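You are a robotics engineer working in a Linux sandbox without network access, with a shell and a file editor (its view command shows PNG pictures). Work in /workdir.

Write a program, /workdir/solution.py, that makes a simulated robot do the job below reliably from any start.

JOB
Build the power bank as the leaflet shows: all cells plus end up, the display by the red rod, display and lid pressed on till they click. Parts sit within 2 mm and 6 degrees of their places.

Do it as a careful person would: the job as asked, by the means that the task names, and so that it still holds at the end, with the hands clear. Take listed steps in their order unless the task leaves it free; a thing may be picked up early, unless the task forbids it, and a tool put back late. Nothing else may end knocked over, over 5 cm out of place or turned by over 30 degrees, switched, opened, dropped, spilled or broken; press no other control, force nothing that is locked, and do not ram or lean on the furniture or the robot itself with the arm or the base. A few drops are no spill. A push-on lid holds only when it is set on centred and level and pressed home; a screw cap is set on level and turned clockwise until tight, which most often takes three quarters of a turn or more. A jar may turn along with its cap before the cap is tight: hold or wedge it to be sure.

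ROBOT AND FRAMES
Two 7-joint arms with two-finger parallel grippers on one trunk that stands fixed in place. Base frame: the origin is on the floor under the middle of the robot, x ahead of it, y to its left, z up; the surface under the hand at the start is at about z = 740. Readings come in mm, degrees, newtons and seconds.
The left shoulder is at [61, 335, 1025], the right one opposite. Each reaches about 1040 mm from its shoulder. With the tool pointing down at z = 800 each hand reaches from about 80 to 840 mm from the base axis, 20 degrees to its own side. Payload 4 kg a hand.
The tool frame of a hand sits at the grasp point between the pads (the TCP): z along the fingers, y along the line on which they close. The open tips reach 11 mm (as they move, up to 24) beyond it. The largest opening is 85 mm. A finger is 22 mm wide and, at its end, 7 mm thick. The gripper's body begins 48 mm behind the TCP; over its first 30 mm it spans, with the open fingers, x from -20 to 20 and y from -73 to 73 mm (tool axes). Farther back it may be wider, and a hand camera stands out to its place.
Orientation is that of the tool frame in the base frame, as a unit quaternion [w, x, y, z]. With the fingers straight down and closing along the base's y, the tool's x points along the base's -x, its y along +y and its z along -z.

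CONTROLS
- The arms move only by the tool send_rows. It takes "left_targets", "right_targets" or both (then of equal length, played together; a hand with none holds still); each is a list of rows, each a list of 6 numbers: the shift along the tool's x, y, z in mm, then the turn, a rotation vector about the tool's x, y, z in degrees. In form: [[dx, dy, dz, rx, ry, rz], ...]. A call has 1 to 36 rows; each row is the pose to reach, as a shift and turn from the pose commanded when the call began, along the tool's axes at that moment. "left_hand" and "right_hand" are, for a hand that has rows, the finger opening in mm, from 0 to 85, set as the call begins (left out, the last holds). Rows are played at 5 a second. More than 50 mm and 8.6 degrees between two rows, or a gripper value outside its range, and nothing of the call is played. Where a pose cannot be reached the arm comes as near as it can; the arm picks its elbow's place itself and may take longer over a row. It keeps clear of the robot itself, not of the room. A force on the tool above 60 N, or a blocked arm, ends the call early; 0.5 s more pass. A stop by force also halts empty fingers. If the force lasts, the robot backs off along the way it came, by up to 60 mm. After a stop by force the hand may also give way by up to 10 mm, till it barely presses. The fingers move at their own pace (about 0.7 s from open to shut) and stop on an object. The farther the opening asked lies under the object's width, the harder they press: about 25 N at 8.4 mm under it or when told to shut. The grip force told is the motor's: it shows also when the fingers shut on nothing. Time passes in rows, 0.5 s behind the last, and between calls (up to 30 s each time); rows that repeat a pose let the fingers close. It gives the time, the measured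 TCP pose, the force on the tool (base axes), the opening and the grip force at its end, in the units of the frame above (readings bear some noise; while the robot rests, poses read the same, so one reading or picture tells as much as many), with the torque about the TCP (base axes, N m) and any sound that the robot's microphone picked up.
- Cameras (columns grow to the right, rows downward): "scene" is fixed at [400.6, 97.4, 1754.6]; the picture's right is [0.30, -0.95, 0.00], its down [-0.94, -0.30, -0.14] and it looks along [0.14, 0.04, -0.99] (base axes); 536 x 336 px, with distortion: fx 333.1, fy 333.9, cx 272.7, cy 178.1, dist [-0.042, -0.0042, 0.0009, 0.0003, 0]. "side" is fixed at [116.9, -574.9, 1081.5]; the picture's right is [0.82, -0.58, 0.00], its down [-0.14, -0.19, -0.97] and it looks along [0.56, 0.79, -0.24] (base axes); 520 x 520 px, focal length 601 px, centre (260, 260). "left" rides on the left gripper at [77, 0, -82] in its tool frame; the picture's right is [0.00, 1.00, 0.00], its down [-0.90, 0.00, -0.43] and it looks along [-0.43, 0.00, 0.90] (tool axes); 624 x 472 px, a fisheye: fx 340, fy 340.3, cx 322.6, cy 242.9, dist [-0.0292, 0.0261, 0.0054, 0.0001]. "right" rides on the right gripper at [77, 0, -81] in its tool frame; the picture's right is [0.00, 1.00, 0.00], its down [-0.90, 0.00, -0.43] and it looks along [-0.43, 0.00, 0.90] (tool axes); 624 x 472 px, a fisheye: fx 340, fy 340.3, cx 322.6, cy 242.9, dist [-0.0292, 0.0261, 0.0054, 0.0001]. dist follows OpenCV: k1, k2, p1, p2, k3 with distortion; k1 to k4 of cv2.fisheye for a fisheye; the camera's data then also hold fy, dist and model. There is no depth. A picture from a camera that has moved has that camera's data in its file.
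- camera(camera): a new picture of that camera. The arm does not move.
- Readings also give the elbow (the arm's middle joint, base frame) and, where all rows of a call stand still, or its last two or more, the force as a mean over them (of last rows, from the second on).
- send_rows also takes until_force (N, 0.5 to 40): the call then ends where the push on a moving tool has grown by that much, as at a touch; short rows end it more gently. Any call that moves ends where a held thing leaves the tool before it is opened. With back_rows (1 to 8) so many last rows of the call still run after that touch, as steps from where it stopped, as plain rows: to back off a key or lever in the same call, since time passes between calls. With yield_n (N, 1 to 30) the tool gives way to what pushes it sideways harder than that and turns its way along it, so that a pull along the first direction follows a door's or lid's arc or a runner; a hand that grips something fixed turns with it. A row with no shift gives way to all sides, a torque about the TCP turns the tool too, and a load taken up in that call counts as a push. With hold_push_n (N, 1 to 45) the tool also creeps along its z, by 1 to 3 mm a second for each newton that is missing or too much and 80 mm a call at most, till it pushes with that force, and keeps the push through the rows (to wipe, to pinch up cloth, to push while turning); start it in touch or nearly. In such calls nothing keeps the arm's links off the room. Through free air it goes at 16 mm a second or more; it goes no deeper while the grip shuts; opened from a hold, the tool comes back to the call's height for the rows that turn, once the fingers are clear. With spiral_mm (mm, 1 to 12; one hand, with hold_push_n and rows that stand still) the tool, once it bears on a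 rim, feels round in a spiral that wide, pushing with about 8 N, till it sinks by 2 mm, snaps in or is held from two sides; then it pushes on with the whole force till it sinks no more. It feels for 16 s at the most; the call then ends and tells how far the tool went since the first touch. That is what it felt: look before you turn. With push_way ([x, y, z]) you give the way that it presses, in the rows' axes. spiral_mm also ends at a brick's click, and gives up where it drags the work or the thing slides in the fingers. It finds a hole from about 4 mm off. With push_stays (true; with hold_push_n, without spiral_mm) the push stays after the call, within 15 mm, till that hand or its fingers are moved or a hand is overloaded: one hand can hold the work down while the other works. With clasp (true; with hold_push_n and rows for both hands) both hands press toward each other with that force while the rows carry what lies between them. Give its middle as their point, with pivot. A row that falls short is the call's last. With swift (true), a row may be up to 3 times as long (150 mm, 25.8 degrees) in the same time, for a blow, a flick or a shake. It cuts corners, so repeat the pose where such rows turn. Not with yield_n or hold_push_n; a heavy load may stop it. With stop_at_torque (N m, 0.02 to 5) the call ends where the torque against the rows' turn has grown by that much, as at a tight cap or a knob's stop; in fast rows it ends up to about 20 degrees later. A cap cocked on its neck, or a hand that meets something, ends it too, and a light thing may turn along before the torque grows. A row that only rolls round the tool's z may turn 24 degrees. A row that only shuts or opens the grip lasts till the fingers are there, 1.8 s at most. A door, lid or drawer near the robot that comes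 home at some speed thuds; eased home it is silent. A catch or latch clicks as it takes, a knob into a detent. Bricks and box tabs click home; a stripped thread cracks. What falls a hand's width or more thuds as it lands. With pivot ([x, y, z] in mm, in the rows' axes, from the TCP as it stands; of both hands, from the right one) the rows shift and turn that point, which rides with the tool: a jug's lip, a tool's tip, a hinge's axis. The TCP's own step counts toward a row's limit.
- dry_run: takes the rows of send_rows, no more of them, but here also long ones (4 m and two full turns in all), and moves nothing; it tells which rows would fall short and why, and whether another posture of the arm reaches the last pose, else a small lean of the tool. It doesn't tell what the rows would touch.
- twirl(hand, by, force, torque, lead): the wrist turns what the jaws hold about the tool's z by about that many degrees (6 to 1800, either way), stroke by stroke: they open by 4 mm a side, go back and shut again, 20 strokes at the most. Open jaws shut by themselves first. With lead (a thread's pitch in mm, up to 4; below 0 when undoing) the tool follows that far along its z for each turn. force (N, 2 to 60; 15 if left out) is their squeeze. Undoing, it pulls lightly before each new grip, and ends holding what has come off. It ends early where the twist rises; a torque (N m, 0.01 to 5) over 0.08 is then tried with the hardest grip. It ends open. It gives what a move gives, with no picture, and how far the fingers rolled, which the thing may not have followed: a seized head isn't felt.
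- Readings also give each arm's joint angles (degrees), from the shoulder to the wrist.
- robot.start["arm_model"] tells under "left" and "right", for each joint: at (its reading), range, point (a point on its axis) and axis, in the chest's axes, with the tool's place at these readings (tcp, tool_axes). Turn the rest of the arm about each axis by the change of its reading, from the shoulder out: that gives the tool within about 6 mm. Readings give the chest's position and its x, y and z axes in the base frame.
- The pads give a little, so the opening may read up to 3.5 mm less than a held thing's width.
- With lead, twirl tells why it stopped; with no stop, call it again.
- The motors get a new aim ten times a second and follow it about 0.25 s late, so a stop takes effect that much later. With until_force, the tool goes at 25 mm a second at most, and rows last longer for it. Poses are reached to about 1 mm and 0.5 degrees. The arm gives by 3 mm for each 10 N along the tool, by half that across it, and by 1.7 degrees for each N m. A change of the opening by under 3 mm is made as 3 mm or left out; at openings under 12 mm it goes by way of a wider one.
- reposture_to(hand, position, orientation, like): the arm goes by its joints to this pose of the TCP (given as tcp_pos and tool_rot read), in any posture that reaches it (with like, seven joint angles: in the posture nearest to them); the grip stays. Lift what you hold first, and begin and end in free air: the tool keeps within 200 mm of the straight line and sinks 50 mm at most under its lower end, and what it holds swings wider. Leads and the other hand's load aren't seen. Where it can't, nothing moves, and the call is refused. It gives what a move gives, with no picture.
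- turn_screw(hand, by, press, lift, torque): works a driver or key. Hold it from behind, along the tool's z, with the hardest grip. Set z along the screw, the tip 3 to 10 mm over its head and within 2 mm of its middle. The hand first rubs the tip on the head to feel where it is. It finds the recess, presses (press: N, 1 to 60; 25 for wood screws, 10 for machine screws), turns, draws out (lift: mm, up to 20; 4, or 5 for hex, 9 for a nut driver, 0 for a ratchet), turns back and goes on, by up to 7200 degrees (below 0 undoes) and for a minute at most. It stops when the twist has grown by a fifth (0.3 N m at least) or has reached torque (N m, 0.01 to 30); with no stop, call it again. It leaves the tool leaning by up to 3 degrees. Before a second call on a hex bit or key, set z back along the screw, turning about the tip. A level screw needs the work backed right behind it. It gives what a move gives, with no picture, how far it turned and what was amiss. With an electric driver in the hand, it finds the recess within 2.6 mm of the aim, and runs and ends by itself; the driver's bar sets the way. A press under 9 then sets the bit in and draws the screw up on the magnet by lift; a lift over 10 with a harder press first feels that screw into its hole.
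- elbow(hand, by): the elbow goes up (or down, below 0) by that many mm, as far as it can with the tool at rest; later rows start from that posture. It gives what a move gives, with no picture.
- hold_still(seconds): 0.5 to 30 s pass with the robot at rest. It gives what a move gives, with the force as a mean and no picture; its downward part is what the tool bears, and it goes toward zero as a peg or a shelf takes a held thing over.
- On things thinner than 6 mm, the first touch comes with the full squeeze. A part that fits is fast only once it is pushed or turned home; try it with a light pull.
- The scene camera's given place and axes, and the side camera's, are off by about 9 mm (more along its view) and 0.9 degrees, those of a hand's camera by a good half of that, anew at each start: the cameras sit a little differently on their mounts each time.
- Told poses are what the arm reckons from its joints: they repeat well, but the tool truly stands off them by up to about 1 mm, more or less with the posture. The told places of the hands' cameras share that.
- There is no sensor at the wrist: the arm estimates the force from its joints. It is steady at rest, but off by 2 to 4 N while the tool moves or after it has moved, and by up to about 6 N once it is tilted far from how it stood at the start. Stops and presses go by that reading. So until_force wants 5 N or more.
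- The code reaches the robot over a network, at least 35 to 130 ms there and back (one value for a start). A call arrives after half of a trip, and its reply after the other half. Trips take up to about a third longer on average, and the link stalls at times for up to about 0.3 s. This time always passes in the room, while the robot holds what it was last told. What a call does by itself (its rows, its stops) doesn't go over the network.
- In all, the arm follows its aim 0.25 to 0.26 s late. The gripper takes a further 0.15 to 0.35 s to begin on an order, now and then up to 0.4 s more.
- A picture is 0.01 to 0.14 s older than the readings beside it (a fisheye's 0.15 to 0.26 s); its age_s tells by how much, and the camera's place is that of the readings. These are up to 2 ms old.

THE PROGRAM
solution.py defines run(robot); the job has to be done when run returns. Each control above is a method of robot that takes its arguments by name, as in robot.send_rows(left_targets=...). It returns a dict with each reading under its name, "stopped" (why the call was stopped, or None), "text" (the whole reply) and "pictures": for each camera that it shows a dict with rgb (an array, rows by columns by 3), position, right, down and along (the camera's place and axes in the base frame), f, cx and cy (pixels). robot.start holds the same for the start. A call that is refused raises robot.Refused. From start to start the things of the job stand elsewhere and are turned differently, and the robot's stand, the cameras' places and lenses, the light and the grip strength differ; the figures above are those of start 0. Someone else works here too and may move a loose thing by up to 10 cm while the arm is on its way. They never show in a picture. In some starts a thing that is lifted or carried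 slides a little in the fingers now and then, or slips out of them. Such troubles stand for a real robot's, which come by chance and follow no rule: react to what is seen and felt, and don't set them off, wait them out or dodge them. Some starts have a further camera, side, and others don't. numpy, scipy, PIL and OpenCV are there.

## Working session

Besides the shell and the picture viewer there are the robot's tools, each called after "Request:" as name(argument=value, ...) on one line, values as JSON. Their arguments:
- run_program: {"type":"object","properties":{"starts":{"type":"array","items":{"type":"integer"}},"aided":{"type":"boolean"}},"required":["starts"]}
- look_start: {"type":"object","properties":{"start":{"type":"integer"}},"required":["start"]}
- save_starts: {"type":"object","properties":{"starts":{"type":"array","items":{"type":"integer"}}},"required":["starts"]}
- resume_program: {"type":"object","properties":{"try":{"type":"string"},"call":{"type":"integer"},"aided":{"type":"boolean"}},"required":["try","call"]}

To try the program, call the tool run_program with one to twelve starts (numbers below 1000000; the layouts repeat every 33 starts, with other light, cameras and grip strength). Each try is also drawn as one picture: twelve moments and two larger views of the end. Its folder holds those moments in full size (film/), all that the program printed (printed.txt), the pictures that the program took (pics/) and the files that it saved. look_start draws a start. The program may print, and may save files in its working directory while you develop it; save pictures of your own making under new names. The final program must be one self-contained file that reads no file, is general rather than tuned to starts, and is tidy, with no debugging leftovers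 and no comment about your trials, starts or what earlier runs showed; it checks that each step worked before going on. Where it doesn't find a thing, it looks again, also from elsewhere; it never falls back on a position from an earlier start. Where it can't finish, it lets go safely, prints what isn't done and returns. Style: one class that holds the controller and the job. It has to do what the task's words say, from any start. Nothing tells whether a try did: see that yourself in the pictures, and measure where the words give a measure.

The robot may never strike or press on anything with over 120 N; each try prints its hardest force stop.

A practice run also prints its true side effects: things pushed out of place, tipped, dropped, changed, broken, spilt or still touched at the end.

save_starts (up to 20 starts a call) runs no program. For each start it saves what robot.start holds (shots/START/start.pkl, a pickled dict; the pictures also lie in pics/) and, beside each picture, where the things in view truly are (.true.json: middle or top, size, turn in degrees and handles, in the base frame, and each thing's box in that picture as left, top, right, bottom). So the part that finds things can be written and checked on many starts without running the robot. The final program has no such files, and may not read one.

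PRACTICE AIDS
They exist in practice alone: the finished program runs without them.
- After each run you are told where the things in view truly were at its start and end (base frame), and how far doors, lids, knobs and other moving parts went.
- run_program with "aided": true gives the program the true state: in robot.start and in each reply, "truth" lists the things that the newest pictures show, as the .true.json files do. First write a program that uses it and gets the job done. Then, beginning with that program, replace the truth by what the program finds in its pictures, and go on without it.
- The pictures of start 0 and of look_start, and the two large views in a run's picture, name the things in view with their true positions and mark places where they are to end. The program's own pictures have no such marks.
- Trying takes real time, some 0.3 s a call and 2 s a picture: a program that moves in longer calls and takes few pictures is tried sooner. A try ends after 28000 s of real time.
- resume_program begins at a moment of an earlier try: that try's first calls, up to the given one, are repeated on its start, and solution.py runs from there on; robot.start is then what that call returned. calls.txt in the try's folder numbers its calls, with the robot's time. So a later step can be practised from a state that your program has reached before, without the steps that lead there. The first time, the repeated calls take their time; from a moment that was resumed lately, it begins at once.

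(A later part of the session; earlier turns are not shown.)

```bash
cd /workdir && wc -l src/*.py && cat tools/mk.sh && cat src/p1_base.py
```

```text
   10 src/dev_base.py
   30 src/dev_drop.py
   21 src/dev_hook.py
   71 src/dev_log.py
   83 src/dev_m1.py
    5 src/dev_r.py
   18 src/dev_s.py
   24 src/dev_slip.py
  276 src/p1_base.py
   70 src/p1b_search.py
  191 src/p2_parts.py
  181 src/p2b_find.py
   79 src/p2c_hold.py
  313 src/p3_ctl.py
  134 src/p4_job.py
  313 src/p5_exec.py
 1819 total
cd /workdir/src; cat p1_base.py p1b_search.py p2_parts.py p2b_find.py p2c_hold.py p3_ctl.py p4_job.py p5_exec.py dev_base.py dev_log.py "$@" > ../solution.py; python3 -c "import ast;ast.parse(open('/workdir/solution.py').read())"; date
"""Builds the power bank of the leaflet, part by part, guided by the hand cameras.

Poses are 4 x 4 matrices in mm. A part's frame has its origin in the middle of its
underside, z up and +x toward the end that belongs at the red rod.
"""
import functools
import itertools
from types import SimpleNamespace

import cv2
import numpy as np
from numpy.linalg import inv, norm
from scipy.ndimage import gaussian_filter, label, map_coordinates, maximum_filter1d
from scipy.optimize import least_squares, linprog
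from scipy.spatial.transform import Rotation


# ---------------------------------------------------------------- poses

def frame(xyz=(0, 0, 0), yaw=0.0, pitch=0.0, roll=0.0):
    pose = np.eye(4)
    pose[:3, :3] = Rotation.from_euler("ZYX", [yaw, pitch, roll], degrees=True).as_matrix()
    pose[:3, 3] = xyz
    return pose


def shift(x=0.0, y=0.0, z=0.0):
    pose = np.eye(4)
    pose[:3, 3] = x, y, z
    return pose


def from_row(row):
    """Pose of a shift and a rotation vector in degrees."""
    pose = shift(*row[:3])
    pose[:3, :3] = cv2.Rodrigues(np.radians(np.asarray(row[3:], float)))[0]
    return pose


def to_row(pose):
    return np.r_[pose[:3, 3], Rotation.from_matrix(pose[:3, :3]).as_rotvec(degrees=True)]


def apply(pose, points):
    return np.asarray(points, float) @ pose[:3, :3].T + pose[:3, 3]


def heading(pose):
    """Direction of a frame's x axis seen from above, robust to any lean of that axis."""
    return np.degrees(np.arctan2(-pose[0, 1], pose[1, 1]))


def lean(pose):
    return np.degrees(np.arccos(np.clip(abs(pose[2, 2]), 0, 1)))


def wrap(angle):
    return (angle + 180) % 360 - 180


def pointing(xyz, yaw, tilt=0.0, roll=0.0):
    """Tool pose with the camera looking toward yaw and the fingers tilted that way."""
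    return frame(xyz, yaw, -tilt, roll) @ np.diag([-1.0, 1.0, -1.0, 1.0])


# ---------------------------------------------------------------- the gripper

MOUNT = frame((77, 0, -81.5), pitch=-25.5) @ frame(yaw=90)
WRIST = 309.5
UPPER_ARM, FOREARM, REACH = 420.8, 314.3, 718
BENCH = 740


def tip_length(opening):
    """How far the finger tips stand beyond the TCP."""
    return -33 + np.sqrt(57.5 ** 2 - (opening / 2 - 5.7) ** 2)


def hand_boxes(opening):
    """Boxes (low corner, high corner) round the camera, the body and both fingers, in the tool frame."""
    half, tip = opening / 2, tip_length(opening)
    knuckle = 63 + 0.25 * half
    boxes = [((45, -25, -115), (102, 25, -66)), ((-45, -45, -200), (45, 45, -78)),
             ((-20, -knuckle, -100), (20, knuckle, tip - 80)), ((-20, -40, -80), (20, 40, -48))]
    for width, outer, back, front in ((11, half + 7.5, 16, 0), (11, half + 14, 38, 16), (20, half + 33, 55, 38),
                                      (20, (half + 35 + knuckle) / 2, 68, 55), (20, knuckle - 4, 80, 68)):
        boxes.append(((-width, half, tip - back), (width, outer, tip - front)))
        boxes.append(((-width, -outer, tip - back), (width, -half, tip - front)))
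    return np.array(boxes, float)


# ---------------------------------------------------------------- shapes

def slab(x, half_x, half_y, radius, low, high, edges=""):
    """A prism with rounded corners. Letters of edges: t top outline, b bottom outline,
    s upright silhouette, h rim of a hole, o hides what lies behind it."""
    return SimpleNamespace(x=x, half=np.array([half_x, half_y], float), radius=radius,
                           low=low, high=high, edges=edges)


def disc(x, radius, low, high, edges=""):
    return slab(x, radius, radius, radius, low, high, edges)


def outline(prism, spacing=1.5):
    """Points and outward normals round a prism, seen from above."""
    straight = prism.half - prism.radius
    count = max(2, int(np.ceil(2 * prism.radius / spacing)))
    points, normals = [], []
    for quarter, signs in enumerate(((1, 1), (-1, 1), (-1, -1), (1, -1))):
        angles = np.pi / 2 * (quarter + (np.arange(count) + 0.5) / count)
        arc = np.c_[np.cos(angles), np.sin(angles)]
        along = quarter % 2
        steps = int(2 * straight[along] / spacing)
        normal = np.eye(2)[1 - along] * signs[1 - along]
        side = np.tile(normal * prism.half, (steps, 1))
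        side[:, along] = straight[along] * (2 * (np.arange(steps) + 0.5) / max(steps, 1) - 1)
        points += [straight * signs + prism.radius * arc, side]
        normals += [arc, np.tile(normal, (steps, 1))]
    return np.vstack(points) + (prism.x, 0), np.vstack(normals)


def shape(*prisms):
    """Samples the level edges of the prisms once."""
    rows = []
    for index, prism in enumerate(prisms):
        points, normals = outline(prism)
        for letter, z, up in (("t", prism.high, 1), ("h", prism.high, 1), ("b", prism.low, -1)):
            if letter in prism.edges:
                rows.append(np.c_[points, np.full(len(points), z), normals,
                                  np.tile([up, letter != "h", index], (len(points), 1))])
    rows = np.vstack(rows)
    return SimpleNamespace(prisms=prisms, points=rows[:, :3], normals=rows[:, 3:5],
                           up=rows[:, 5], solid=rows[:, 6] > 0, owner=rows[:, 7])


def box_of(prism):
    return np.array([(prism.x - prism.half[0], -prism.half[1], prism.low),
                     (prism.x + prism.half[0], prism.half[1], prism.high)])


def free_share(starts, ends, boxes):
    """The share of each way from start to end that lies before the boxes; 1 where it misses them."""
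    way = ends - starts
    way[np.abs(way) < 1e-9] = 1e-9
    first, second = ((np.reshape(boxes, (-1, 2, 3))[:, corner, None] - starts) / way for corner in (0, 1))
    enter, leave = np.minimum(first, second).max(2), np.maximum(first, second).min(2)
    return np.where((enter < leave) & (leave > 0), enter, 1).min(0, initial=1)


def visible_edges(model, eye):
    """Points, tangents and prism numbers of the edges that an eye in the part's frame sees."""
    facing = np.sum(model.normals * (eye[:2] - model.points[:, :2]), 1) > 0
    seen = (facing & model.solid) | (model.up * (eye[2] - model.points[:, 2]) > 0)
    points, owners = [model.points[seen]], [model.owner[seen]]
    tangents = [np.c_[-model.normals[seen, 1], model.normals[seen, 0], np.zeros(seen.sum())]]
    for index, prism in enumerate(model.prisms):
        if "s" not in prism.edges:
            continue
        heights = np.arange(prism.low + 0.75, prism.high, 1.5)
        for sx, sy, side in itertools.product((1, -1), repeat=3):
            centre = (prism.half - prism.radius) * (sx, sy) + (prism.x, 0)
            dx, dy = eye[:2] - centre
            ratio = prism.radius / max(np.hypot(dx, dy), 1e-6)
            angle = np.arctan2(dy, dx) + side * np.arccos(min(ratio, 1))
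            normal = np.array([np.cos(angle), np.sin(angle)])
            if ratio < 1 and normal[0] * sx > 0 and normal[1] * sy > 0:
                points.append(np.c_[np.tile(centre + prism.radius * normal, (len(heights), 1)), heights])
                tangents.append(np.tile([0, 0, 1.0], (len(heights), 1)))
                owners.append(np.full(len(heights), index))
    points, tangents, owners = np.vstack(points), np.vstack(tangents), np.concatenate(owners)
    seen = np.ones(len(points), bool)
    for index, prism in enumerate(model.prisms):
        if "o" in prism.edges:
            seen &= (owners == index) | (free_share(points, eye, box_of(prism) + [[0.15], [-0.15]]) == 1)
    return points[seen], tangents[seen], owners[seen]


# ---------------------------------------------------------------- edge fitting

def project(view, points):
    """Pixels of points in the camera's frame (a fisheye)."""
    fx, fy, cx, cy, k1, k2, k3, k4 = view.lens
    radius = np.hypot(points[..., 0], points[..., 1]) + 1e-9
    angle = np.arctan2(radius, points[..., 2])
    square = angle * angle
    scale = angle * (1 + square * (k1 + square * (k2 + square * (k3 + square * k4)))) / radius
    return np.stack([fx * points[..., 0] * scale + cx, fy * points[..., 1] * scale + cy], -1)


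def in_sight(view, points, blockers=()):
    """Which base-frame points lie in the picture, clear of the hand and of (pose, box) blockers."""
    pixels = project(view, apply(inv(view.camera), points))
    rows, columns = view.image.shape[:2]
    seen = ((pixels > 6) & (pixels < (columns - 7, rows - 7))).all(1)
    for pose, boxes in ((view.tool, view.hand_boxes), *blockers):
        back = inv(pose)
        seen[seen] = free_share(apply(back, points[seen]), apply(back, view.camera[:3, 3]), boxes) == 1
    return seen


def nearest_edge(image, pixels, normals, reach):
    """Offset along each normal to the likeliest edge within reach, and that edge's contrast."""
    steps = np.arange(-reach - 1, reach + 1.01, 0.5)
    across = normals[:, ::-1] * (-1, 1)
    profile = 0
    for side in (-1, 0, 1):
        at = ((pixels + side * across)[:, None] + steps[:, None] * normals[:, None]).astype(np.float32)
        profile = profile + cv2.remap(image, at, None, cv2.INTER_CUBIC, borderMode=cv2.BORDER_REPLICATE) / 3
    slope, steps = norm(profile[:, 2:] - profile[:, :-2], axis=2), steps[2:-2]
    before, middle, after = slope[:, :-2], slope[:, 1:-1], slope[:, 2:]
    merit = ((middle >= before) & (middle > after)) * np.sqrt(middle) * np.exp(-(steps / reach) ** 2)
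    best = np.arange(len(pixels)), merit.argmax(1)
    bend = np.minimum(before[best] - 2 * middle[best] + after[best], -1e-6)
    offsets = steps[best[1]] + 0.5 * np.clip(0.5 * (before[best] - after[best]) / bend, -0.5, 0.5)
    return offsets, np.where(merit[best] > 0, middle[best], 0)


def match(view, model, pose, reach, blockers):
    """Pairs the model's visible edge points with edges in the picture."""
    to_camera = inv(view.camera) @ pose
    points, tangents, owners = visible_edges(model, inv(to_camera)[:3, 3])
    seen = in_sight(view, apply(pose, points), blockers)
    if seen.sum() < 4:
        return None
    points, tangents = points[seen], tangents[seen]
    pixels = project(view, apply(to_camera, points))
    along = project(view, apply(to_camera, points + 0.1 * tangents)) - pixels
    normals = along[:, ::-1] * (1, -1) / (norm(along, axis=1, keepdims=True) + 1e-12)
    offsets, contrast = nearest_edge(view.image, pixels, normals, reach)
    pull = np.stack([np.sum((project(view, apply(to_camera, points + 0.01 * axis)) - pixels) * normals, 1)
                     for axis in np.eye(3)], 1) / 0.01
    return SimpleNamespace(view=view, points=points, owners=owners[seen], pixels=pixels, normals=normals,
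                           offsets=offsets, contrast=contrast, weights=np.clip(contrast / 25, 0, 1) ** 2,
                           jacobian=np.c_[pull, np.radians(np.cross(points, pull))])


def fit(views, model, guess, spread, reaches=(4, 3, 3, 2, 2), blockers=(), pivot=(0, 0, 0), start=None):
    """Draws a model onto the edges in the views, beginning at the guess or at a start near it.

    spread tells how far the guess may be off at the pivot, as a row in the part's frame. The
    result has the pose and its score: the share of visible edge points that lie on an edge.
    """
    lever = np.eye(6)
    lever[:3, 3:] = np.radians(np.cross(pivot, np.eye(3)))
    stiffness = lever.T @ np.diag(1 / np.square(np.asarray(spread, float))) @ lever
    pose = guess if start is None else start
    for reach in reaches:
        matches = [m for m in (match(view, model, pose, reach, blockers) for view in views) if m]
        if not matches:
            return SimpleNamespace(pose=guess, score=0.0, matches=[])
        jacobian, offsets, weights, contrast = (
            np.concatenate([getattr(m, name) for m in matches])
            for name in ("jacobian", "offsets", "weights", "contrast"))
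        strayed, step = to_row(inv(guess) @ pose), np.zeros(6)
        for scale in reach / np.array([2, 3, 5, 6]):
            trust = weights / (1 + ((offsets - jacobian @ step) / scale) ** 2) ** 2
            step = np.linalg.solve(jacobian.T @ (jacobian * trust[:, None]) + stiffness,
                                   jacobian.T @ (trust * offsets) - stiffness @ strayed)
        pose = pose @ from_row(step)
    on_edge = np.exp(-((offsets - jacobian @ step) / 0.8) ** 2) * np.clip(contrast / 12, 0, 1)
    return SimpleNamespace(pose=pose, score=on_edge.mean(), matches=matches, guess=guess, spread=spread)


def improved(found, views, model, hops, blockers=()):
    """Hops a fit off look-alike edges for as long as that raises its score."""
    while found.score > 0.3:
        other = max((fit(views, model, found.guess, found.spread, (3, 2, 2), blockers,
                         start=found.pose @ shift(*(sign * np.array(hop))))
                     for hop in hops for sign in (1, -1)), key=lambda other: other.score)
        if other.score < found.score + 0.02:
            break
        found = other
    return found
```

```bash
cd /workdir && cat src/p4_job.py
```

```text
    # ------------------------------------------------------------ planning

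    def surroundings(self, parts):
        return [body for part in parts + self.built for body in bodies(part)] + FIXTURES

    def obstacles(self, parts):
        return solids(self.surroundings(parts))

    def taking(self, part, hand, hold, things, margin=1):
        """The plan to take a part with a hand in one way, or None if that can't be done."""
        tool, lead = (part.pose @ hold.twin @ pose for pose in (hold.approach, hold.lead))
        if tool[2, 2] > -0.55 or not all(self.reaches(hand, pose) for pose in (tool, shift(z=15) @ lead)):
            return None
        hands = (lead, hand_boxes(hold.opening)), (tool, hand_boxes(hold.width))
        gap = min(clearance(*boxes, things) for boxes in hands)
        if gap < margin or min(clearance(*boxes, GROUND_SOLIDS) for boxes in hands) < margin - 0.7:
            return None
        cost = hold.cost + max(0, 8 - gap) ** 2 / 6 + (lean(tool) / 20) ** 2 + 0.5 * (hand != self.hand)
        cost += 5 * sum((np.abs(tool - old) < (0.3, 0.3, 0.3, 8)).all() for old in self.tried)
        return SimpleNamespace(part=part, hand=hand, hold=hold, cost=cost, moved=None, push=None)

    def placing(self, kind, hand, hold, pose, lift, things):
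        """The pose, or its twin, to which a hand can bring a part that it holds in one way, or None.

        The part must be upright from lift above the pose on.
        """
        for goal in (pose,) if kind.directed else (pose, pose @ frame(yaw=180)):
            tool = goal @ hold.tool
            if tool[2, 2] < -0.45 and all(self.reaches(hand, shift(z=z) @ tool) for z in (0, lift)):
                if min(clearance(tool, hand_boxes(hold.width + 9), packed) for packed in (things, GROUND_SOLIDS)) > 0.2:
                    return goal
        return None

    def plan_direct(self, part, others):
        """The best plan to take a part from among the others straight to its seat, or None."""
        step = next(step for step in STEPS[len(self.built):] if step.kind is part.kind)
        things, best, goals = self.obstacles(others), None, {}
        release = shift(z=step.drop) @ step.pose
        lift = max(step.entry + 10, 80) - release[2, 3]
        for hold, hand in itertools.product(holds(part.kind.name, True), self.arms):
            if best and hold.cost >= best.cost:
                break
            if (hand, hold.name) not in goals:
                goals[hand, hold.name] = self.placing(part.kind, hand, hold, release, lift, things)
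            plan = goals[hand, hold.name] is not None and self.taking(part, hand, hold, things)
            if plan and (best is None or plan.cost < best.cost):
                best, plan.goal = plan, shift(z=-step.drop) @ goals[hand, hold.name]
        return best

    def free_spots(self, kind, rest, others):
        """Spots at which a part can be set down on the mat, the most open ones first."""
        things, box = self.obstacles(others), box_of(kind.body)
        spots = [frame((x, y, MAT), yaw) for y in (100, -72, 65, 135, 30, -30) for x in (0, -90, 90, -180, -260)
                 for yaw in range(0, 360 if kind.directed or not rest.upright else 180, 45)]
        gaps = [min(clearance(spot @ rest.pose, box[None], things), 60) for spot in spots]
        return [spot for gap, spot in sorted(zip(gaps, spots), key=lambda pair: -pair[0] // 15)
                if gap > 15 and (ground_under(spot, rest.foot + 10)[1] == MAT).all()]

    def plan_detour(self, part, others, behind=None, lying=False):
        """The best plan to stand a part, or else to lay it, where it can be taken anew; or None.

        If another part is behind it, that one must be free to take afterwards.
        """
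        kind, things, plans = part.kind, self.obstacles(others), []
        rest, bystanders = kind.rests[lying], without(others, behind)
        ways = wall_holds() if kind is SLEEVE and not part.rest.upright else holds(kind.name, False)
        takings = (self.taking(part, hand, hold, things) for hold, hand in itertools.product(ways, self.arms))
        takings = sorted(itertools.islice(filter(None, takings), 60), key=lambda plan: plan.cost)
        places = [placed(kind, rest, spot) for spot in self.free_spots(kind, rest, others)] if takings else []

        @functools.cache
        def onward_cost(number):
            onward = [(self.plan_detour if lying else self.plan_direct)(places[number], bystanders)]
            if behind and onward[0]:
                onward.append(self.plan_for(behind, bystanders + [places[number]]))
            return sum(plan.cost if plan else np.inf for plan in onward)

        for plan, (number, moved) in itertools.product(takings, enumerate(places)):
            goal = self.placing(kind, plan.hand, plan.hold, release_pose(moved, plan.hold), 15, things)
            if goal is not None and onward_cost(number) < np.inf:
                cost = plan.cost + onward_cost(number) + 7
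                plans.append(SimpleNamespace(**{**vars(plan), "cost": cost, "goal": goal, "moved": moved}))
            if len(plans) == (3 if lying else 12):
                break
        return cheapest(plans)

    def plan_shove(self, part, others):
        """The best plan to push a part with the shut fingers to where it can be taken, or None."""
        things, with_part = self.obstacles(others), self.obstacles(others + [part])
        core = (box_of(part.kind.body) + [[0.7], [-0.7]])[None]
        for length in (30, 60, 90):
            plans = []
            for turn in range(0, 360, 90):
                way = (part.spot @ frame(yaw=turn))[:3, 0] * length
                stages = [shift(*share * way) for share in (0.3, 0.65, 1)]
                if any(clearance(stage @ part.pose, core, packed) < -0.5
                       for stage in stages for packed in (things, GROUND_SOLIDS)):
                    continue
                moved = placed(part.kind, part.rest, stages[-1] @ part.spot)
                plan = cheapest(
                    self.taking(part, hand, hold, with_part) for hold in shoves(part, turn) for hand in self.arms
                    if all(self.taking(placed(part.kind, part.rest, stage @ part.spot), hand, hold, things)
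                           for stage in stages))
                if plan and self.plan_for(moved, others):
                    plan.moved, plan.push = moved, way * (1 + 8 / length)
                    plans.append(plan)
            if plans:
                return cheapest(plans)
        return None

    def plan_for(self, part, others):
        """The best plan for a part that leaves the others where they are, or None."""
        plan = self.plan_direct(part, others)
        if not plan or plan.cost > 8:
            plan = cheapest([plan, self.plan_detour(part, others)])
        if not plan and part.kind.round and not part.rest.upright:
            plan = self.plan_detour(part, others, lying=True)
        return plan

    def choose(self, step):
        """The next thing to do for a step: fit its part, move that part or one that is in the way, or push it free."""
        parts = [part for part in self.loose if part.kind is step.kind]
        plans = [self.plan_direct(part, without(self.loose, part)) for part in parts]
        if not any(plan and plan.cost < 8 for plan in plans):
            plans = [self.plan_for(part, without(self.loose, part)) for part in parts]
        if not any(plan and plan.cost < 14 for plan in plans):
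            for part, other in itertools.product(parts, self.loose):
                if other is not part and norm(other.pose[:2, 3] - part.pose[:2, 3]) < 170:
                    freed = self.plan_for(part, without(without(self.loose, part), other))
                    if freed and all(freed.cost + 7 < plan.cost for plan in plans if plan):
                        plans.append(self.plan_detour(other, without(self.loose, other), part))
        return cheapest(plans) or cheapest(self.plan_shove(part, without(self.loose, part)) for part in parts)
```

```bash
cd /workdir && cat src/p5_exec.py
```

```text
    # ------------------------------------------------------------ handling

    def blockers(self, but=None):
        """What may hide things from the camera: the cell rings and the parts, wherever they are."""
        parts = [(part.pose, part.kind) for part in without(self.loose + self.built, but)]
        if self.load:
            parts.append((self.tool @ self.load.pose, self.load.kind))
        return [(shift(), RING_BOXES)] + [(pose, box_of(kind.body) + [[-0.3], [0.3]]) for pose, kind in parts]

    def review(self, part):
        """Fits a loose part anew, from where the hand is or else from other sides; tells whether it is still there.

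        Where it is gone, the pictures are searched for it.
        """
        self.loose, views = without(self.loose, part), []
        for twist in (None, 110, 250):
            views.append(self.view_from(part.spot[:3, 3], twist) if twist else self.look())
            found = examine(views[-1:], part.kind, part.rest, part.spot, self.surroundings(self.loose),
                            self.blockers(), part.views)
            if found.shows:
                vars(part).update(vars(found))
                self.loose.append(part)
                return True
            self.take_stock(views, part.spot[:2, 3], (180, 180))
            if not self.missing(part.kind):
                break
        self.vacant.append(part)
        return False

    def refit_load(self, view, along, down, pitch, slides=(0,), blockers=()):
        """Finds how the load sits in the fingers, in which it may have shifted by about so much;
        tells whether it shows there."""
        load = self.load
        pivot = apply(inv(load.pose), (0, 0, tip_length(load.hold.width) - 3))
        spread = (along, 0.3, down, 0.5 + abs(load.hold.roll) / 2, pitch, 0.5)
        fits = {slide: fit([view], load.kind.model, shift(z=-slide) @ view.tool @ load.pose, spread,
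                           blockers=blockers, pivot=pivot) for slide in slides}
        found = fits[max(slides, key=lambda slide: fits[slide].score - slide / 300)]
        if found.score > 0.3:
            load.pose = inv(view.tool) @ found.pose
        return found.score > 0.3

    def check_load(self, view):
        body = self.load.kind.body
        slides = np.arange(0, min(body.high + 5, 29), 2.5)
        return self.refit_load(view, 0.3 if body.half[0] < 20 else 1, 1.5, 1.5, slides)

    def approach(self, plan):
        """Brings the fingers to just above a part; returns False instead if it lies otherwise than the plan had it."""
        part, hold = plan.part, plan.hold
        self.use(plan.hand)
        planned = part.pose @ hold.twin @ hold.lead
        self.travel(self.raised(planned @ shift(z=-80 * (lean(planned) > 35))), grip=85)
        if not self.review(part):
            return False
        lead = part.pose @ hold.twin @ hold.lead
        if np.abs(to_row(inv(planned) @ lead)).max() > 8 or not self.taking(
                part, self.hand, hold, self.obstacles(without(self.loose, part)), 0.3):
            return False
        self.tried.append(part.pose @ hold.twin @ hold.approach)
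        self.travel(self.raised(lead), grip=hold.opening)
        if self.feel(self.raised(lead, top_of(part) + 10), 9):
            raise RuntimeError(f"the fingers met something above the {part.kind.name}")
        return True

    def go_beside(self, part, goal):
        if self.feel(goal, 9) and norm(self.tool[:3, 3] - goal[:3, 3]) > 2.5:
            raise RuntimeError(f"the fingers met something beside the {part.kind.name}")

    def shove(self, plan):
        """Pushes a part along the bench."""
        tool = plan.part.pose @ plan.hold.approach
        self.loose = without(self.loose, plan.part)
        self.go_beside(plan.part, tool)
        self.feel(shift(*plan.push) @ tool, 8, 4)
        self.move(shift(*-5 * plan.push / norm(plan.push)) @ self.tool)
        self.move(self.raised(self.arm.aim))
        place = plan.moved.spot[:3, 3]
        self.take_stock([self.view_from(place, twist) for twist in (110, 250)], place[:2], (180, 180))

    def take(self, plan):
        """Picks up the part under the fingers; returns False without it if it does not show there."""
        part, hold, name = plan.part, plan.hold, plan.part.kind.name
        lead, tool = (part.pose @ hold.twin @ pose for pose in (hold.lead, hold.approach))
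        view, blockers = self.look(), self.blockers(part)
        near = fit([view], part.kind.model, part.pose, (1, 1, 0.5, 0.5, 0.5, 0.7), blockers=blockers)
        if (near.score < 0.3 or norm(near.pose[:3, 3] - part.pose[:3, 3]) > 2.5
                or looks_reversed([view], part.kind, near.pose, blockers)):
            self.review(part)
            return False
        self.loose = without(self.loose, part)
        for goal in (lead, tool) if hold.swings else (tool,):
            self.go_beside(part, goal)
        self.move(grip=max(hold.width - 2, 0))
        self.move(grip=0)
        if not -3 < self.opening - hold.width < (15 if hold.swings else 2):
            raise RuntimeError(f"the fingers missed the {name}")
        dx, _, dz = (inv(self.tool) @ tool)[:3, 3]
        self.load = SimpleNamespace(kind=part.kind, hold=hold, pose=shift(dx, 0, dz) @ inv(hold.tool))
        if not (hold.swings or self.refit_load(self.look(), 0.7, 0.5, 0.5, blockers=blockers)):
            self.let_go()
            return False
        self.move(shift(z=70 if hold.swings else 15) @ self.arm.aim, step=4 if hold.swings else 8)
        return True

    def carry(self, goal):
        """Takes the load to a pose, slowly and no higher than the things on the way ask, with room for it to sag."""
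        load, start, goal = self.load, self.arm.aim, self.carrying(goal)
        things = self.obstacles(self.loose)
        riders = (shift(), hand_boxes(load.hold.width)), (load.pose, np.array(list(map(box_of, load.kind.solids))))
        level = min(start[2, 3], goal[2, 3]) - SAG
        ends = [shift(z=level - pose[2, 3]) @ pose for pose in (start, goal)]
        path, heights = [ends[0], *self.between(*ends, 20)], []
        for pose in path:
            pose = self.raised(pose, 0)
            while pose[2, 3] < 200 and any(clearance(pose @ rider, boxes, things) < 9 for rider, boxes in riders):
                pose = shift(z=6) @ pose
            heights.append(pose[2, 3] + SAG)
        path = [shift(z=height - level) @ pose for pose, height in zip(path, maximum_filter1d(heights, 3))]
        if all(self.reaches(self.hand, pose, REACH + 5) for pose in self.route(path, 24)):
            self.move(*path, goal, step=13)
        else:
            self.travel(goal)

    def carrying(self, pose):
        """The tool pose that brings the load to a pose."""
        return pose @ inv(self.load.pose)

    def let_go(self):
        """Opens the fingers a little and draws them up."""
        self.load = None
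        self.move(grip=min(85, self.opening + 10))
        self.move(shift(z=25) @ self.arm.aim, step=13)
        self.move(self.raised(shift(z=25) @ self.arm.aim))

    def set_down(self, goal, moved):
        """Lets go of the load at a goal on the mat, where it comes to rest as the moved part."""
        self.carry(shift(z=30) @ goal)
        self.check_load(self.look())
        self.move(self.carrying(shift(z=30) @ goal))
        self.feel(self.carrying(shift(z=10) @ goal), 9)
        self.feel(self.carrying(shift(z=-1) @ goal), 6, 2)
        self.let_go()
        self.loose.append(moved)

    def stack_in(self, view, base=None):
        """Where a view shows the stack, going by the jig or by one of the parts built in."""
        jig = fit([view], JIG, shift(), (1, 1, 0.5, 0.1, 0.1, 0.4), (4, 3, 2, 2), self.blockers()).pose
        for step in self.built:
            if step.kind is base:
                found = fit([view], base.model, jig @ step.pose, (0.7, 0.7, 0.5, 0.3, 0.3, 0.4), (4, 3, 2, 2),
                            self.blockers(step))
                return found.pose @ inv(step.pose) if found.score > 0.3 else jig
        return jig

    def lower(self, step, goal, side):
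        """Lines the load up with its seat and lowers it; tells whether it went home."""
        entry = step.entry - step.pose[2, 3]
        lift = max(step.entry + 9 + 0.15 * step.kind.body.high, 93) - step.pose[2, 3]
        self.carry(shift(0, side * step.aside, lift) @ goal)
        view = self.look()
        if not self.check_load(view):
            return False
        seat = self.stack_in(view, step.on) @ goal
        seat = frame(seat[:3, 3], heading(seat))

        def height():
            return (self.tool @ self.load.pose)[2, 3] - seat[2, 3] - step.drop

        def sinks(force, depth, nudge=()):
            if nudge:
                self.move(self.carrying(shift(*nudge, step.drop + height() + 3) @ seat), step=3)
            self.feel(self.carrying(shift(*nudge, z=step.drop - depth) @ seat), force, 1.5)
            if height() > 2:
                self.check_load(self.look())
            return height() <= 2

        self.move(self.carrying(shift(z=lift) @ seat), step=13)
        if lift < entry + 15 or not self.feel(self.carrying(shift(z=entry + 7) @ seat), 9):
            if sinks(6, 1.5) or sinks(8, 4) or any(sinks(8, 3, nudge) for nudge in NUDGES):
                return True
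        self.feel(self.raised(self.arm.aim), 15)
        return False

    def seen_seated(self, step):
        """Whether a picture from where the hand is shows the step's part in its seat."""
        self.move(grip=85)
        view = self.look()
        seat = self.stack_in(view) @ step.pose
        fits = {rise: fit([view], step.kind.model, shift(z=rise) @ seat, (0.6, 0.6, 1, 0.4, 0.3, 1),
                          blockers=self.blockers(step)) for rise in (0, 3, 6, 9)}
        found = fits[max(fits, key=lambda rise: fits[rise].score - rise / 40)]
        off = to_row(inv(seat) @ found.pose)
        return found.score > 0.35 and norm(off[:2]) < 2 and abs(off[2]) < 2 and norm(off[3:]) < 3

    def felt_seated(self, step):
        """Presses on the step's part with the shut finger tips; tells whether it is home.

        A part that has to click gets one firm push right through its catch, and a harder one if need be.
        """
        top = step.pose @ step.touch
        tool = min((pointing(top[:3, 3], heading(top) + turn) @ shift(z=-tip_length(0)) for turn in (0, 180)),
                   key=lambda tool: abs(self.twist(self.hand, tool) - 180))
        self.travel(self.raised(tool), grip=0)
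        self.feel(shift(z=5) @ tool, 9)
        for force in (22, 24) if step.clicks else (8,):
            self.feel(shift(z=-28) @ tool, force, 1)
            if self.clicked:
                break
        height = self.tool[2, 3] - tool[2, 3]
        self.move(self.raised(shift(z=50) @ self.arm.aim))
        return self.clicked if step.clicks else abs(height) < 1.5

    def fit_in(self, step, goal):
        """Puts the load into its seat and makes sure of it."""
        name, over_seat = step.kind.name, self.carrying(goal)[:2, 3]
        near_side = np.copysign(1, self.tool[1, 3])
        self.clicked = False
        try:
            if not any(self.lower(step, goal, side * near_side) for side in (1, -1, 1)):
                raise RuntimeError(f"the {name} does not go into its seat")
        except RuntimeError:
            # A part that slips out right above its seat may well have dropped into it.
            if self.load or norm(self.tool[:2, 3] - over_seat) > 8:
                raise
        if step.clicks:
            self.move(shift(z=1.2) @ self.tool)
        self.let_go()
        if step.clicks:
            home = any(self.felt_seated(step) for _ in range(4))
        else:
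            home = self.seen_seated(step) or step.touch is not None and self.felt_seated(step)
        if not home:
            raise RuntimeError(f"the {name} does not sit in its place")
        self.built.append(step)

    # ------------------------------------------------------------ the job

    def look_again(self, kind):
        """Takes stock anew: on the mat and, until a part of the kind shows, round it and from other sides."""
        for twist, least in ((180, 0.8), (120, 0.6), (240, 0)):
            views = []
            for spots, *region in (ON_MAT, ROUND_MAT):
                for hand in sorted(self.arms, key=lambda hand: hand != self.hand):
                    views += self.survey(hand, spots, twist)
                self.confirm(views)
                self.take_stock(views, *region, least)
                if any(part.kind is kind for part in self.loose):
                    return

    def advance(self, step):
        """Makes one move toward a step."""
        if any(map(self.missing, KINDS.values())):
            self.look_again(step.kind)
        plan = self.choose(step)
        if not plan:
            self.vacant += [part for part in self.loose if part.kind is step.kind or part.score < 0.45]
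            self.loose = []
            raise RuntimeError(f"there is no way to take the {step.kind.name}")
        if not self.approach(plan):
            return
        if plan.push is not None:
            self.shove(plan)
        elif self.take(plan):
            if plan.moved:
                self.set_down(plan.goal, plan.moved)
            else:
                self.fit_in(step, plan.goal)

    def free_hand(self):
        """Sets down what the hand holds and draws it up."""
        if not self.load:
            return self.let_go()
        kind, hold, things = self.load.kind, self.load.hold, self.obstacles(self.loose)
        for rest in kind.rests[:2]:
            for spot in self.free_spots(kind, rest, self.loose):
                moved = placed(kind, rest, spot)
                goal = self.placing(kind, self.hand, hold, release_pose(moved, hold), 15, things)
                if goal is not None:
                    return self.set_down(goal, moved)
        raise RuntimeError(f"there is no room for the {kind.name}")

    def attempt(self, action, *arguments):
        """Tries an action; tells whether it went through."""
        try:
            action(*arguments)
        except (RuntimeError, self.robot.Refused) as error:
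            print("Setback:", error)
            return False
        return True

    def complete(self, step):
        """Works at a step until it is done or has failed too often; tells whether it is done."""
        setbacks = 0
        for _ in range(14):
            if not self.attempt(self.advance, step):
                setbacks += 1
                if not any(self.attempt(self.free_hand) for _ in range(3)) or setbacks == 4:
                    break
            if self.built and self.built[-1] is step:
                return True
        return False

    def build(self):
        if any(self.attempt(self.first_look) for _ in range(2)):
            all(self.complete(step) for step in STEPS)
            self.attempt(self.travel, self.arm.park)
        for step in STEPS[len(self.built):]:
            print("Not fitted:", step.kind.name)


def run(robot):
    PowerBankBuilder(robot).build()
```

```bash
cd /workdir && cat src/p3_ctl.py
```

```text
class PowerBankBuilder:
    """The controller and the job. Once the jig is found, all poses count from it."""

    def __init__(self, robot):
        self.robot = robot
        self.reading = robot.start
        self.hand = "right"
        self.arms = {}
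        for hand in ("left", "right"):
            shoulder = np.add(robot.start["arm_model"][hand]["point"][1], robot.start["chest position"])
            self.arms[hand] = SimpleNamespace(
                shoulder=shoulder, origin=np.eye(4), mount=MOUNT, aim=self.told(hand), doubt=np.ones(6),
                park=pointing((330, 1.25 * shoulder[1], BENCH + 260), 180), posture=robot.start[hand + "_joint angles"])
        self.loose = []
        self.built = []
        self.vacant = []
        self.tried = []
        self.load = None
        self.clicked = False

    # ------------------------------------------------------------ the arms

    @property
    def arm(self):
        return self.arms[self.hand]

    @property
    def tool(self):
        return inv(self.arm.origin) @ self.told(self.hand)

    @property
    def opening(self):
        return self.reading[self.hand + "_opening"]

    def told(self, hand):
        w, x, y, z = self.reading[hand + "_tool_rot"]
        pose = shift(*self.reading[hand + "_tcp_pos"])
        pose[:3, :3] = Rotation.from_quat([x, y, z, w]).as_matrix()
        return pose

    def rebase(self, hand, origin):
        """Lets the hand's poses count from a new origin."""
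        arm, back = self.arms[hand], inv(origin)
        arm.origin, arm.shoulder = arm.origin @ origin, apply(back, arm.shoulder)
        arm.aim, arm.park = back @ arm.aim, back @ arm.park

    def bearing(self, hand, point):
        dx, dy, _ = point - self.arms[hand].shoulder
        return np.degrees(np.arctan2(dy, dx))

    def twist(self, hand, tool):
        """The tool's heading against the arm's; the wrist cannot turn through zero."""
        return (heading(tool) - self.bearing(hand, apply(tool, (0, 0, -WRIST)))) % 360

    def reaches(self, hand, tool, reach=REACH):
        """Whether the arm can take the pose, with its elbow up and its wrist well within range."""
        wrist = apply(tool, (0, 0, -WRIST)) - self.arms[hand].shoulder
        span = norm(wrist)
        if not (330 < span < reach and 35 < self.twist(hand, tool) < 325):
            return False
        rise = np.arcsin(wrist[2] / span) - np.arccos(
            (span ** 2 + FOREARM ** 2 - UPPER_ARM ** 2) / (2 * span * FOREARM))
        forearm = np.r_[np.cos(rise) * wrist[:2] / norm(wrist[:2]), np.sin(rise)]
        return 10 < np.degrees(np.arccos(forearm @ tool[:3, 2])) < 104

    def within_reach(self, tool, pivot):
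        """The pose, leant about the pivot no more than the arm's length asks."""
        axis = np.cross(tool[:3, 2], pivot - self.arm.shoulder)
        nudge = shift(*pivot) @ from_row(np.r_[0, 0, 0, 0.5 * axis / norm(axis)]) @ shift(*-pivot)
        for _ in range(90):
            if norm(apply(tool, (0, 0, -WRIST)) - self.arm.shoulder) < REACH + 3:
                break
            tool = nudge @ tool
        return tool

    def between(self, start, goal, step):
        """Poses from start to goal, a row apart."""
        first = heading(start)
        turn = self.twist(self.hand, goal) - self.twist(self.hand, start)
        turn += wrap(heading(goal) - first - turn)
        upright = frame(yaw=-first) @ start
        swing = to_row(frame(yaw=-first - turn) @ goal @ inv(upright)) * (0, 0, 0, 1, 1, 1)
        way = goal[:3, 3] - start[:3, 3]
        count = int(max(1, np.ceil(norm(way) / step), np.ceil(np.hypot(turn, norm(swing)) / 8)))
        poses = []
        for share in np.arange(1, count + 1) / count:
            pose = frame(yaw=first + share * turn) @ from_row(share * swing) @ upright
            pose[:3, 3] = start[:3, 3] + share * way
            poses.append(pose)
        return poses

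    def play(self, path, **options):
        """Sends one call of rows; tells whether the arm was stopped on the way."""
        arm = self.arm
        options[self.hand + "_targets"] = [to_row(inv(arm.aim) @ pose).tolist() for pose in path]
        self.reading = self.robot.send_rows(**options)
        self.clicked |= "snap" in str(self.reading.get("heard"))
        stopped = self.reading["stopped"]
        error = to_row(inv(path[-1]) @ self.tool)
        short = not stopped and "until_force" not in options and max(norm(error[:3]) / 6, norm(error[3:]) / 3) > 1
        travel = norm(path[-1][:3, 3] - arm.aim[:3, 3])
        if stopped or short:
            arm.aim, arm.doubt = self.tool, np.ones(6)
        elif travel > 2 and "until_force" not in options:
            # Rows count from the pose last commanded, which shows only through noisy readings.
            doubt = arm.doubt + np.repeat([(travel / 300) ** 2, 0.01], 3)
            arm.doubt = doubt / (doubt + 1)
            arm.aim = path[-1] @ from_row(arm.doubt * error)
        else:
            arm.aim = path[-1]
        if self.load and (self.opening < self.load.hold.width - 4 or "left the tool" in str(stopped)):
            name, self.load = self.load.kind.name, None
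            raise RuntimeError(f"the {name} slipped out of the fingers")
        if short:
            self.regain_posture()
            raise RuntimeError(f"the {self.hand} arm fell short")
        return bool(stopped)

    def regain_posture(self):
        """Takes the arm by its joints to an upright pose in its usual posture."""
        place = self.tool[:3, 3]
        tool = self.raised(pointing(place, self.bearing(self.hand, place) + 180), CEILING + 60)
        tool = self.arm.origin @ self.within_reach(tool, tool[:3, 3])
        x, y, z, w = Rotation.from_matrix(tool[:3, :3]).as_quat()
        self.reading = self.robot.reposture_to(
            hand=self.hand, position=tool[:3, 3].tolist(), orientation=[w, x, y, z], like=self.arm.posture)
        self.arm.aim = self.tool

    def route(self, goals, step):
        """Rows from the present aim by way of the goals, all within the arm's reach."""
        path = [self.arm.aim]
        for start, goal in zip([self.arm.aim, *goals], goals):
            for pose in self.between(start, goal, step):
                path += self.between(path[-1], self.within_reach(pose, pose[:3, 3]), 49)
        return path[1:] or path

    def move(self, *goals, step=45, grip=None):
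        """Takes the tool through free air by way of the goals."""
        path = self.route(goals, step)
        path.append(path[-1])
        options = {} if grip is None else {self.hand + "_hand": float(grip)}
        for first in range(0, len(path), 24):
            if self.play(path[first:first + 24], **options):
                raise RuntimeError(f"the {self.hand} arm was stopped on its way")

    def feel(self, goal, force, step=45):
        """Goes toward the goal until the force grows; tells whether it did."""
        step = max(step, norm(goal[:3, 3] - self.arm.aim[:3, 3]) / 34)
        return self.play(self.route([goal], step), until_force=force)

    def raised(self, tool, height=CEILING):
        """The pose, raised until the hand and its load are above a height."""
        openings = self.load.hold.width if self.load else 0, 85
        boxes = [(tool, box) for opening in openings for box in hand_boxes(opening)]
        if self.load:
            boxes.append((tool @ self.load.pose, box_of(self.load.kind.body)))
        lowest = min(corners_of(pose, box)[:, 2].min() for pose, box in boxes)
        return shift(z=max(0, height - lowest)) @ tool

    def travel(self, goal, grip=None):
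        """Up, across above everything on the bench, and down to the goal; upright if the wrist needs it."""
        ends = self.raised(self.arm.aim), self.raised(goal)
        corners = ends
        if not all(self.reaches(self.hand, pose, REACH + 5) for pose in self.route(ends, 45)):
            corners = ends[0], *[self.raised(pointing(pose[:3, 3], heading(pose))) for pose in ends], ends[1]
        self.move(*corners, goal, grip=grip)

    def use(self, hand):
        """Parks the other hand."""
        if hand != self.hand:
            self.travel(self.arm.park)
            self.hand = hand

    # ------------------------------------------------------------ seeing

    def look(self):
        self.reading = self.robot.hold_still(seconds=0.5)
        picture = self.robot.camera(camera=self.hand)["pictures"][self.hand]
        left, _, right = np.linalg.svd(np.array([picture["right"], picture["down"], picture["along"]]).T)
        tool = self.told(self.hand)
        tool[:3, :3] = left @ right @ MOUNT[:3, :3].T
        tool = inv(self.arm.origin) @ tool
        return SimpleNamespace(
            tool=tool, camera=tool @ self.arm.mount, hand_boxes=hand_boxes(self.opening)[1:] + [[-1.2], [1.2]],
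            lens=[picture["f"], picture["fy"], picture["cx"], picture["cy"], *picture["dist"]],
            image=cv2.GaussianBlur(picture["rgb"].astype(np.float32), (0, 0), 0.6))

    def view_from(self, spot, twist=180, tilt=0, distance=150):
        """Takes a picture of a spot from above it."""
        spot = np.asarray(spot, float)
        tool = pointing(spot, self.bearing(self.hand, spot) + twist, tilt) @ shift(-35, 0, -distance)
        self.travel(self.raised(self.within_reach(tool, spot)), grip=85)
        return self.look()

    def jig_in(self, view, near, half):
        """The jig's pose as one view shows it, or None."""
        plan = overhead([view], near, half, 2)
        top = shape(*JIG_FRAME)
        for _, pose in peaks(plan, *scan(plan, top.points[:, :2], top.normals, range(0, 180, 3)), 3, 30):
            found = fit([view], top, pose, (8, 8, 15, 1.5, 1.5, 3), (6, 4, 3, 2, 2))
            found = fit([view], JIG, found.pose, (3, 3, 5, 1.5, 1.5, 1), (4, 3, 2, 2))
            reds = [tint_at([view], apply(found.pose, [(x, 0, z) for z in range(10, 70, 3)]))[0]
                    for x in (ROD, -ROD)]
            if found.score > 0.6 and abs(reds[0] - reds[1]) > 0.06:
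                return found.pose @ frame(yaw=0 if reds[0] > reds[1] else 180)
        return None

    def find_jig(self):
        """Looks over the bench until the jig shows, and counts from there."""
        for hand in self.arms:
            self.rebase(hand, shift(z=BENCH - TABLE))
        for hand, x, y in (("left", 600, 150), ("left", 600, 330), ("left", 450, 200),
                           ("right", 600, 0), ("right", 600, -300), ("right", 450, -200)):
            self.use(hand)
            jig = self.jig_in(self.view_from((x, y, 0), distance=220), (x, y, 0), (200, 280))
            if jig is not None:
                for name in self.arms:
                    self.rebase(name, frame((*jig[:2, 3], 0), heading(jig)))
                return
        raise RuntimeError("the jig was not found")

    def calibrate(self, views):
        """Finds how the camera sits on its mount from the jig and the fingers in the views."""
        sightings = [(view, self.jig_in(view, (0, 0, 0), (115, 55))) for view in views]
        sightings = [(view.tool, inv(view.camera) @ jig) for view, jig in sightings if jig is not None]
        if len(sightings) < 4:
            raise RuntimeError(f"the {self.hand} camera saw too little of the jig")
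        tip = tip_length(self.opening)
        pads = shape(*[slab(side * (self.opening / 2 + 3.5), 3.5, 11, 0.2, -37.5, 0, "tbs") for side in (-1, 1)])
        pads_pose, pads_seen = frame((0, 0, tip), 90), []

        def misfit(unknown):
            mount, back = MOUNT @ from_row(unknown[:6]), inv(frame(unknown[6:9], unknown[9]))
            return np.concatenate(
                [unknown / (6, 6, 6, 0.6, 0.6, 0.6, 50, 50, 1, 5)]
                + [to_row(back @ tool @ mount @ jig) / (0.5, 0.5, 0.7, 0.8, 0.4, 0.1) for tool, jig in sightings]
                + [(apply(mount, tips) - pads_pose[:3, 3]) / 0.1 for tips in pads_seen])

        unknown = least_squares(misfit, np.zeros(10), loss="soft_l1").x
        unknown = least_squares(misfit, unknown, loss="cauchy", f_scale=2).x
        mount = MOUNT @ from_row(unknown[:6])
        bare = [SimpleNamespace(**{**vars(view), "camera": mount, "hand_boxes": []}) for view in views]
        found = fit(bare, pads, pads_pose, (3, 3, 3, 0.01, 0.01, 0.01), (8, 5, 3, 2, 2))
        if found.score > 0.35:
            pads_seen.append(apply(inv(mount), found.pose[:3, 3]))
            unknown = least_squares(misfit, unknown, loss="soft_l1", f_scale=2).x
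            unknown = least_squares(misfit, unknown, loss="cauchy", f_scale=2).x
        self.arm.mount, jig = MOUNT @ from_row(unknown[:6]), frame(unknown[6:9], unknown[9])
        self.rebase(self.hand, jig)
        for view in views:
            view.tool = inv(jig) @ view.tool
            view.camera = view.tool @ self.arm.mount

    def survey(self, hand, spots, twist=180):
        """Pictures of the hand's half of a region."""
        self.use(hand)
        side = 1 if hand == "right" else -1
        return [self.view_from((side * x, y, 0), twist, distance=205) for x, y in spots]

    def first_look(self):
        """Calibrates both cameras and finds the parts."""
        self.find_jig()
        views, (spots, *region) = [], ON_MAT
        for hand in self.arms:
            self.use(hand)
            own = [self.view_from((0, 0, 0), twist, tilt)
                   for twist, tilt in ((180, -15), (100, -15), (100, 15), (260, 15), (260, -15))]
            views += self.survey(hand, spots)
            self.calibrate(own + views[-len(spots):])
        self.take_stock(views, *region)

    def missing(self, kind):
        """How many parts of a kind are neither built in nor known to lie on the bench."""
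        return sum(step.kind is kind for step in STEPS[len(self.built):]) - sum(
            part.kind is kind for part in self.loose)

    def accept(self, findings, least):
        """Takes the best findings of missing parts for true, down to a least merit."""
        for part in findings:
            part.merit -= 0.4 * sum(other.kind is part.kind and norm(other.pose[:3, 3] - part.pose[:3, 3]) < 10
                                    for other in self.vacant)
        for part in sorted(findings, key=lambda part: -part.merit):
            if (part.merit > least and self.missing(part.kind)
                    and not any(overlap(part, bodies(other)) for other in self.loose)):
                self.loose.append(part)

    def take_stock(self, views, centre, half, least=0.8):
        """Searches a region of the views for missing parts: as they usually rest, toppled, and on other things."""
        def sweep(ways, raised=False):
            things = self.surroundings(self.loose)
            self.accept([part for kind, rest in ways if self.missing(kind)
                         for part in search(views, kind, rest, centre, half, things, raised)], least)

        usual = [(kind, kind.rests[0]) for kind in KINDS.values()] + [(BUTTON, BUTTON.rests[1])]
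        sweep(usual)
        if self.missing(CELL):
            cells = [part for part in self.loose + self.built if part.kind is CELL]
            self.accept(search_slanted(views, centre, half, self.surroundings(self.loose), cells), least)
        sweep([(SLEEVE, SLEEVE.rests[1])])
        sweep(usual, raised=True)

    def confirm(self, views):
        """Forgets the loose parts that the views do not clearly show where they were."""
        known, self.loose = self.loose, []
        for part in known:
            near = nearest_views(views, part.spot[:3, 3])
            found = examine(near, part.kind, part.rest, part.spot, self.surroundings(without(known, part)),
                            earlier=part.views)
            if found.shows and found.score > 0.45:
                self.loose.append(found)
```

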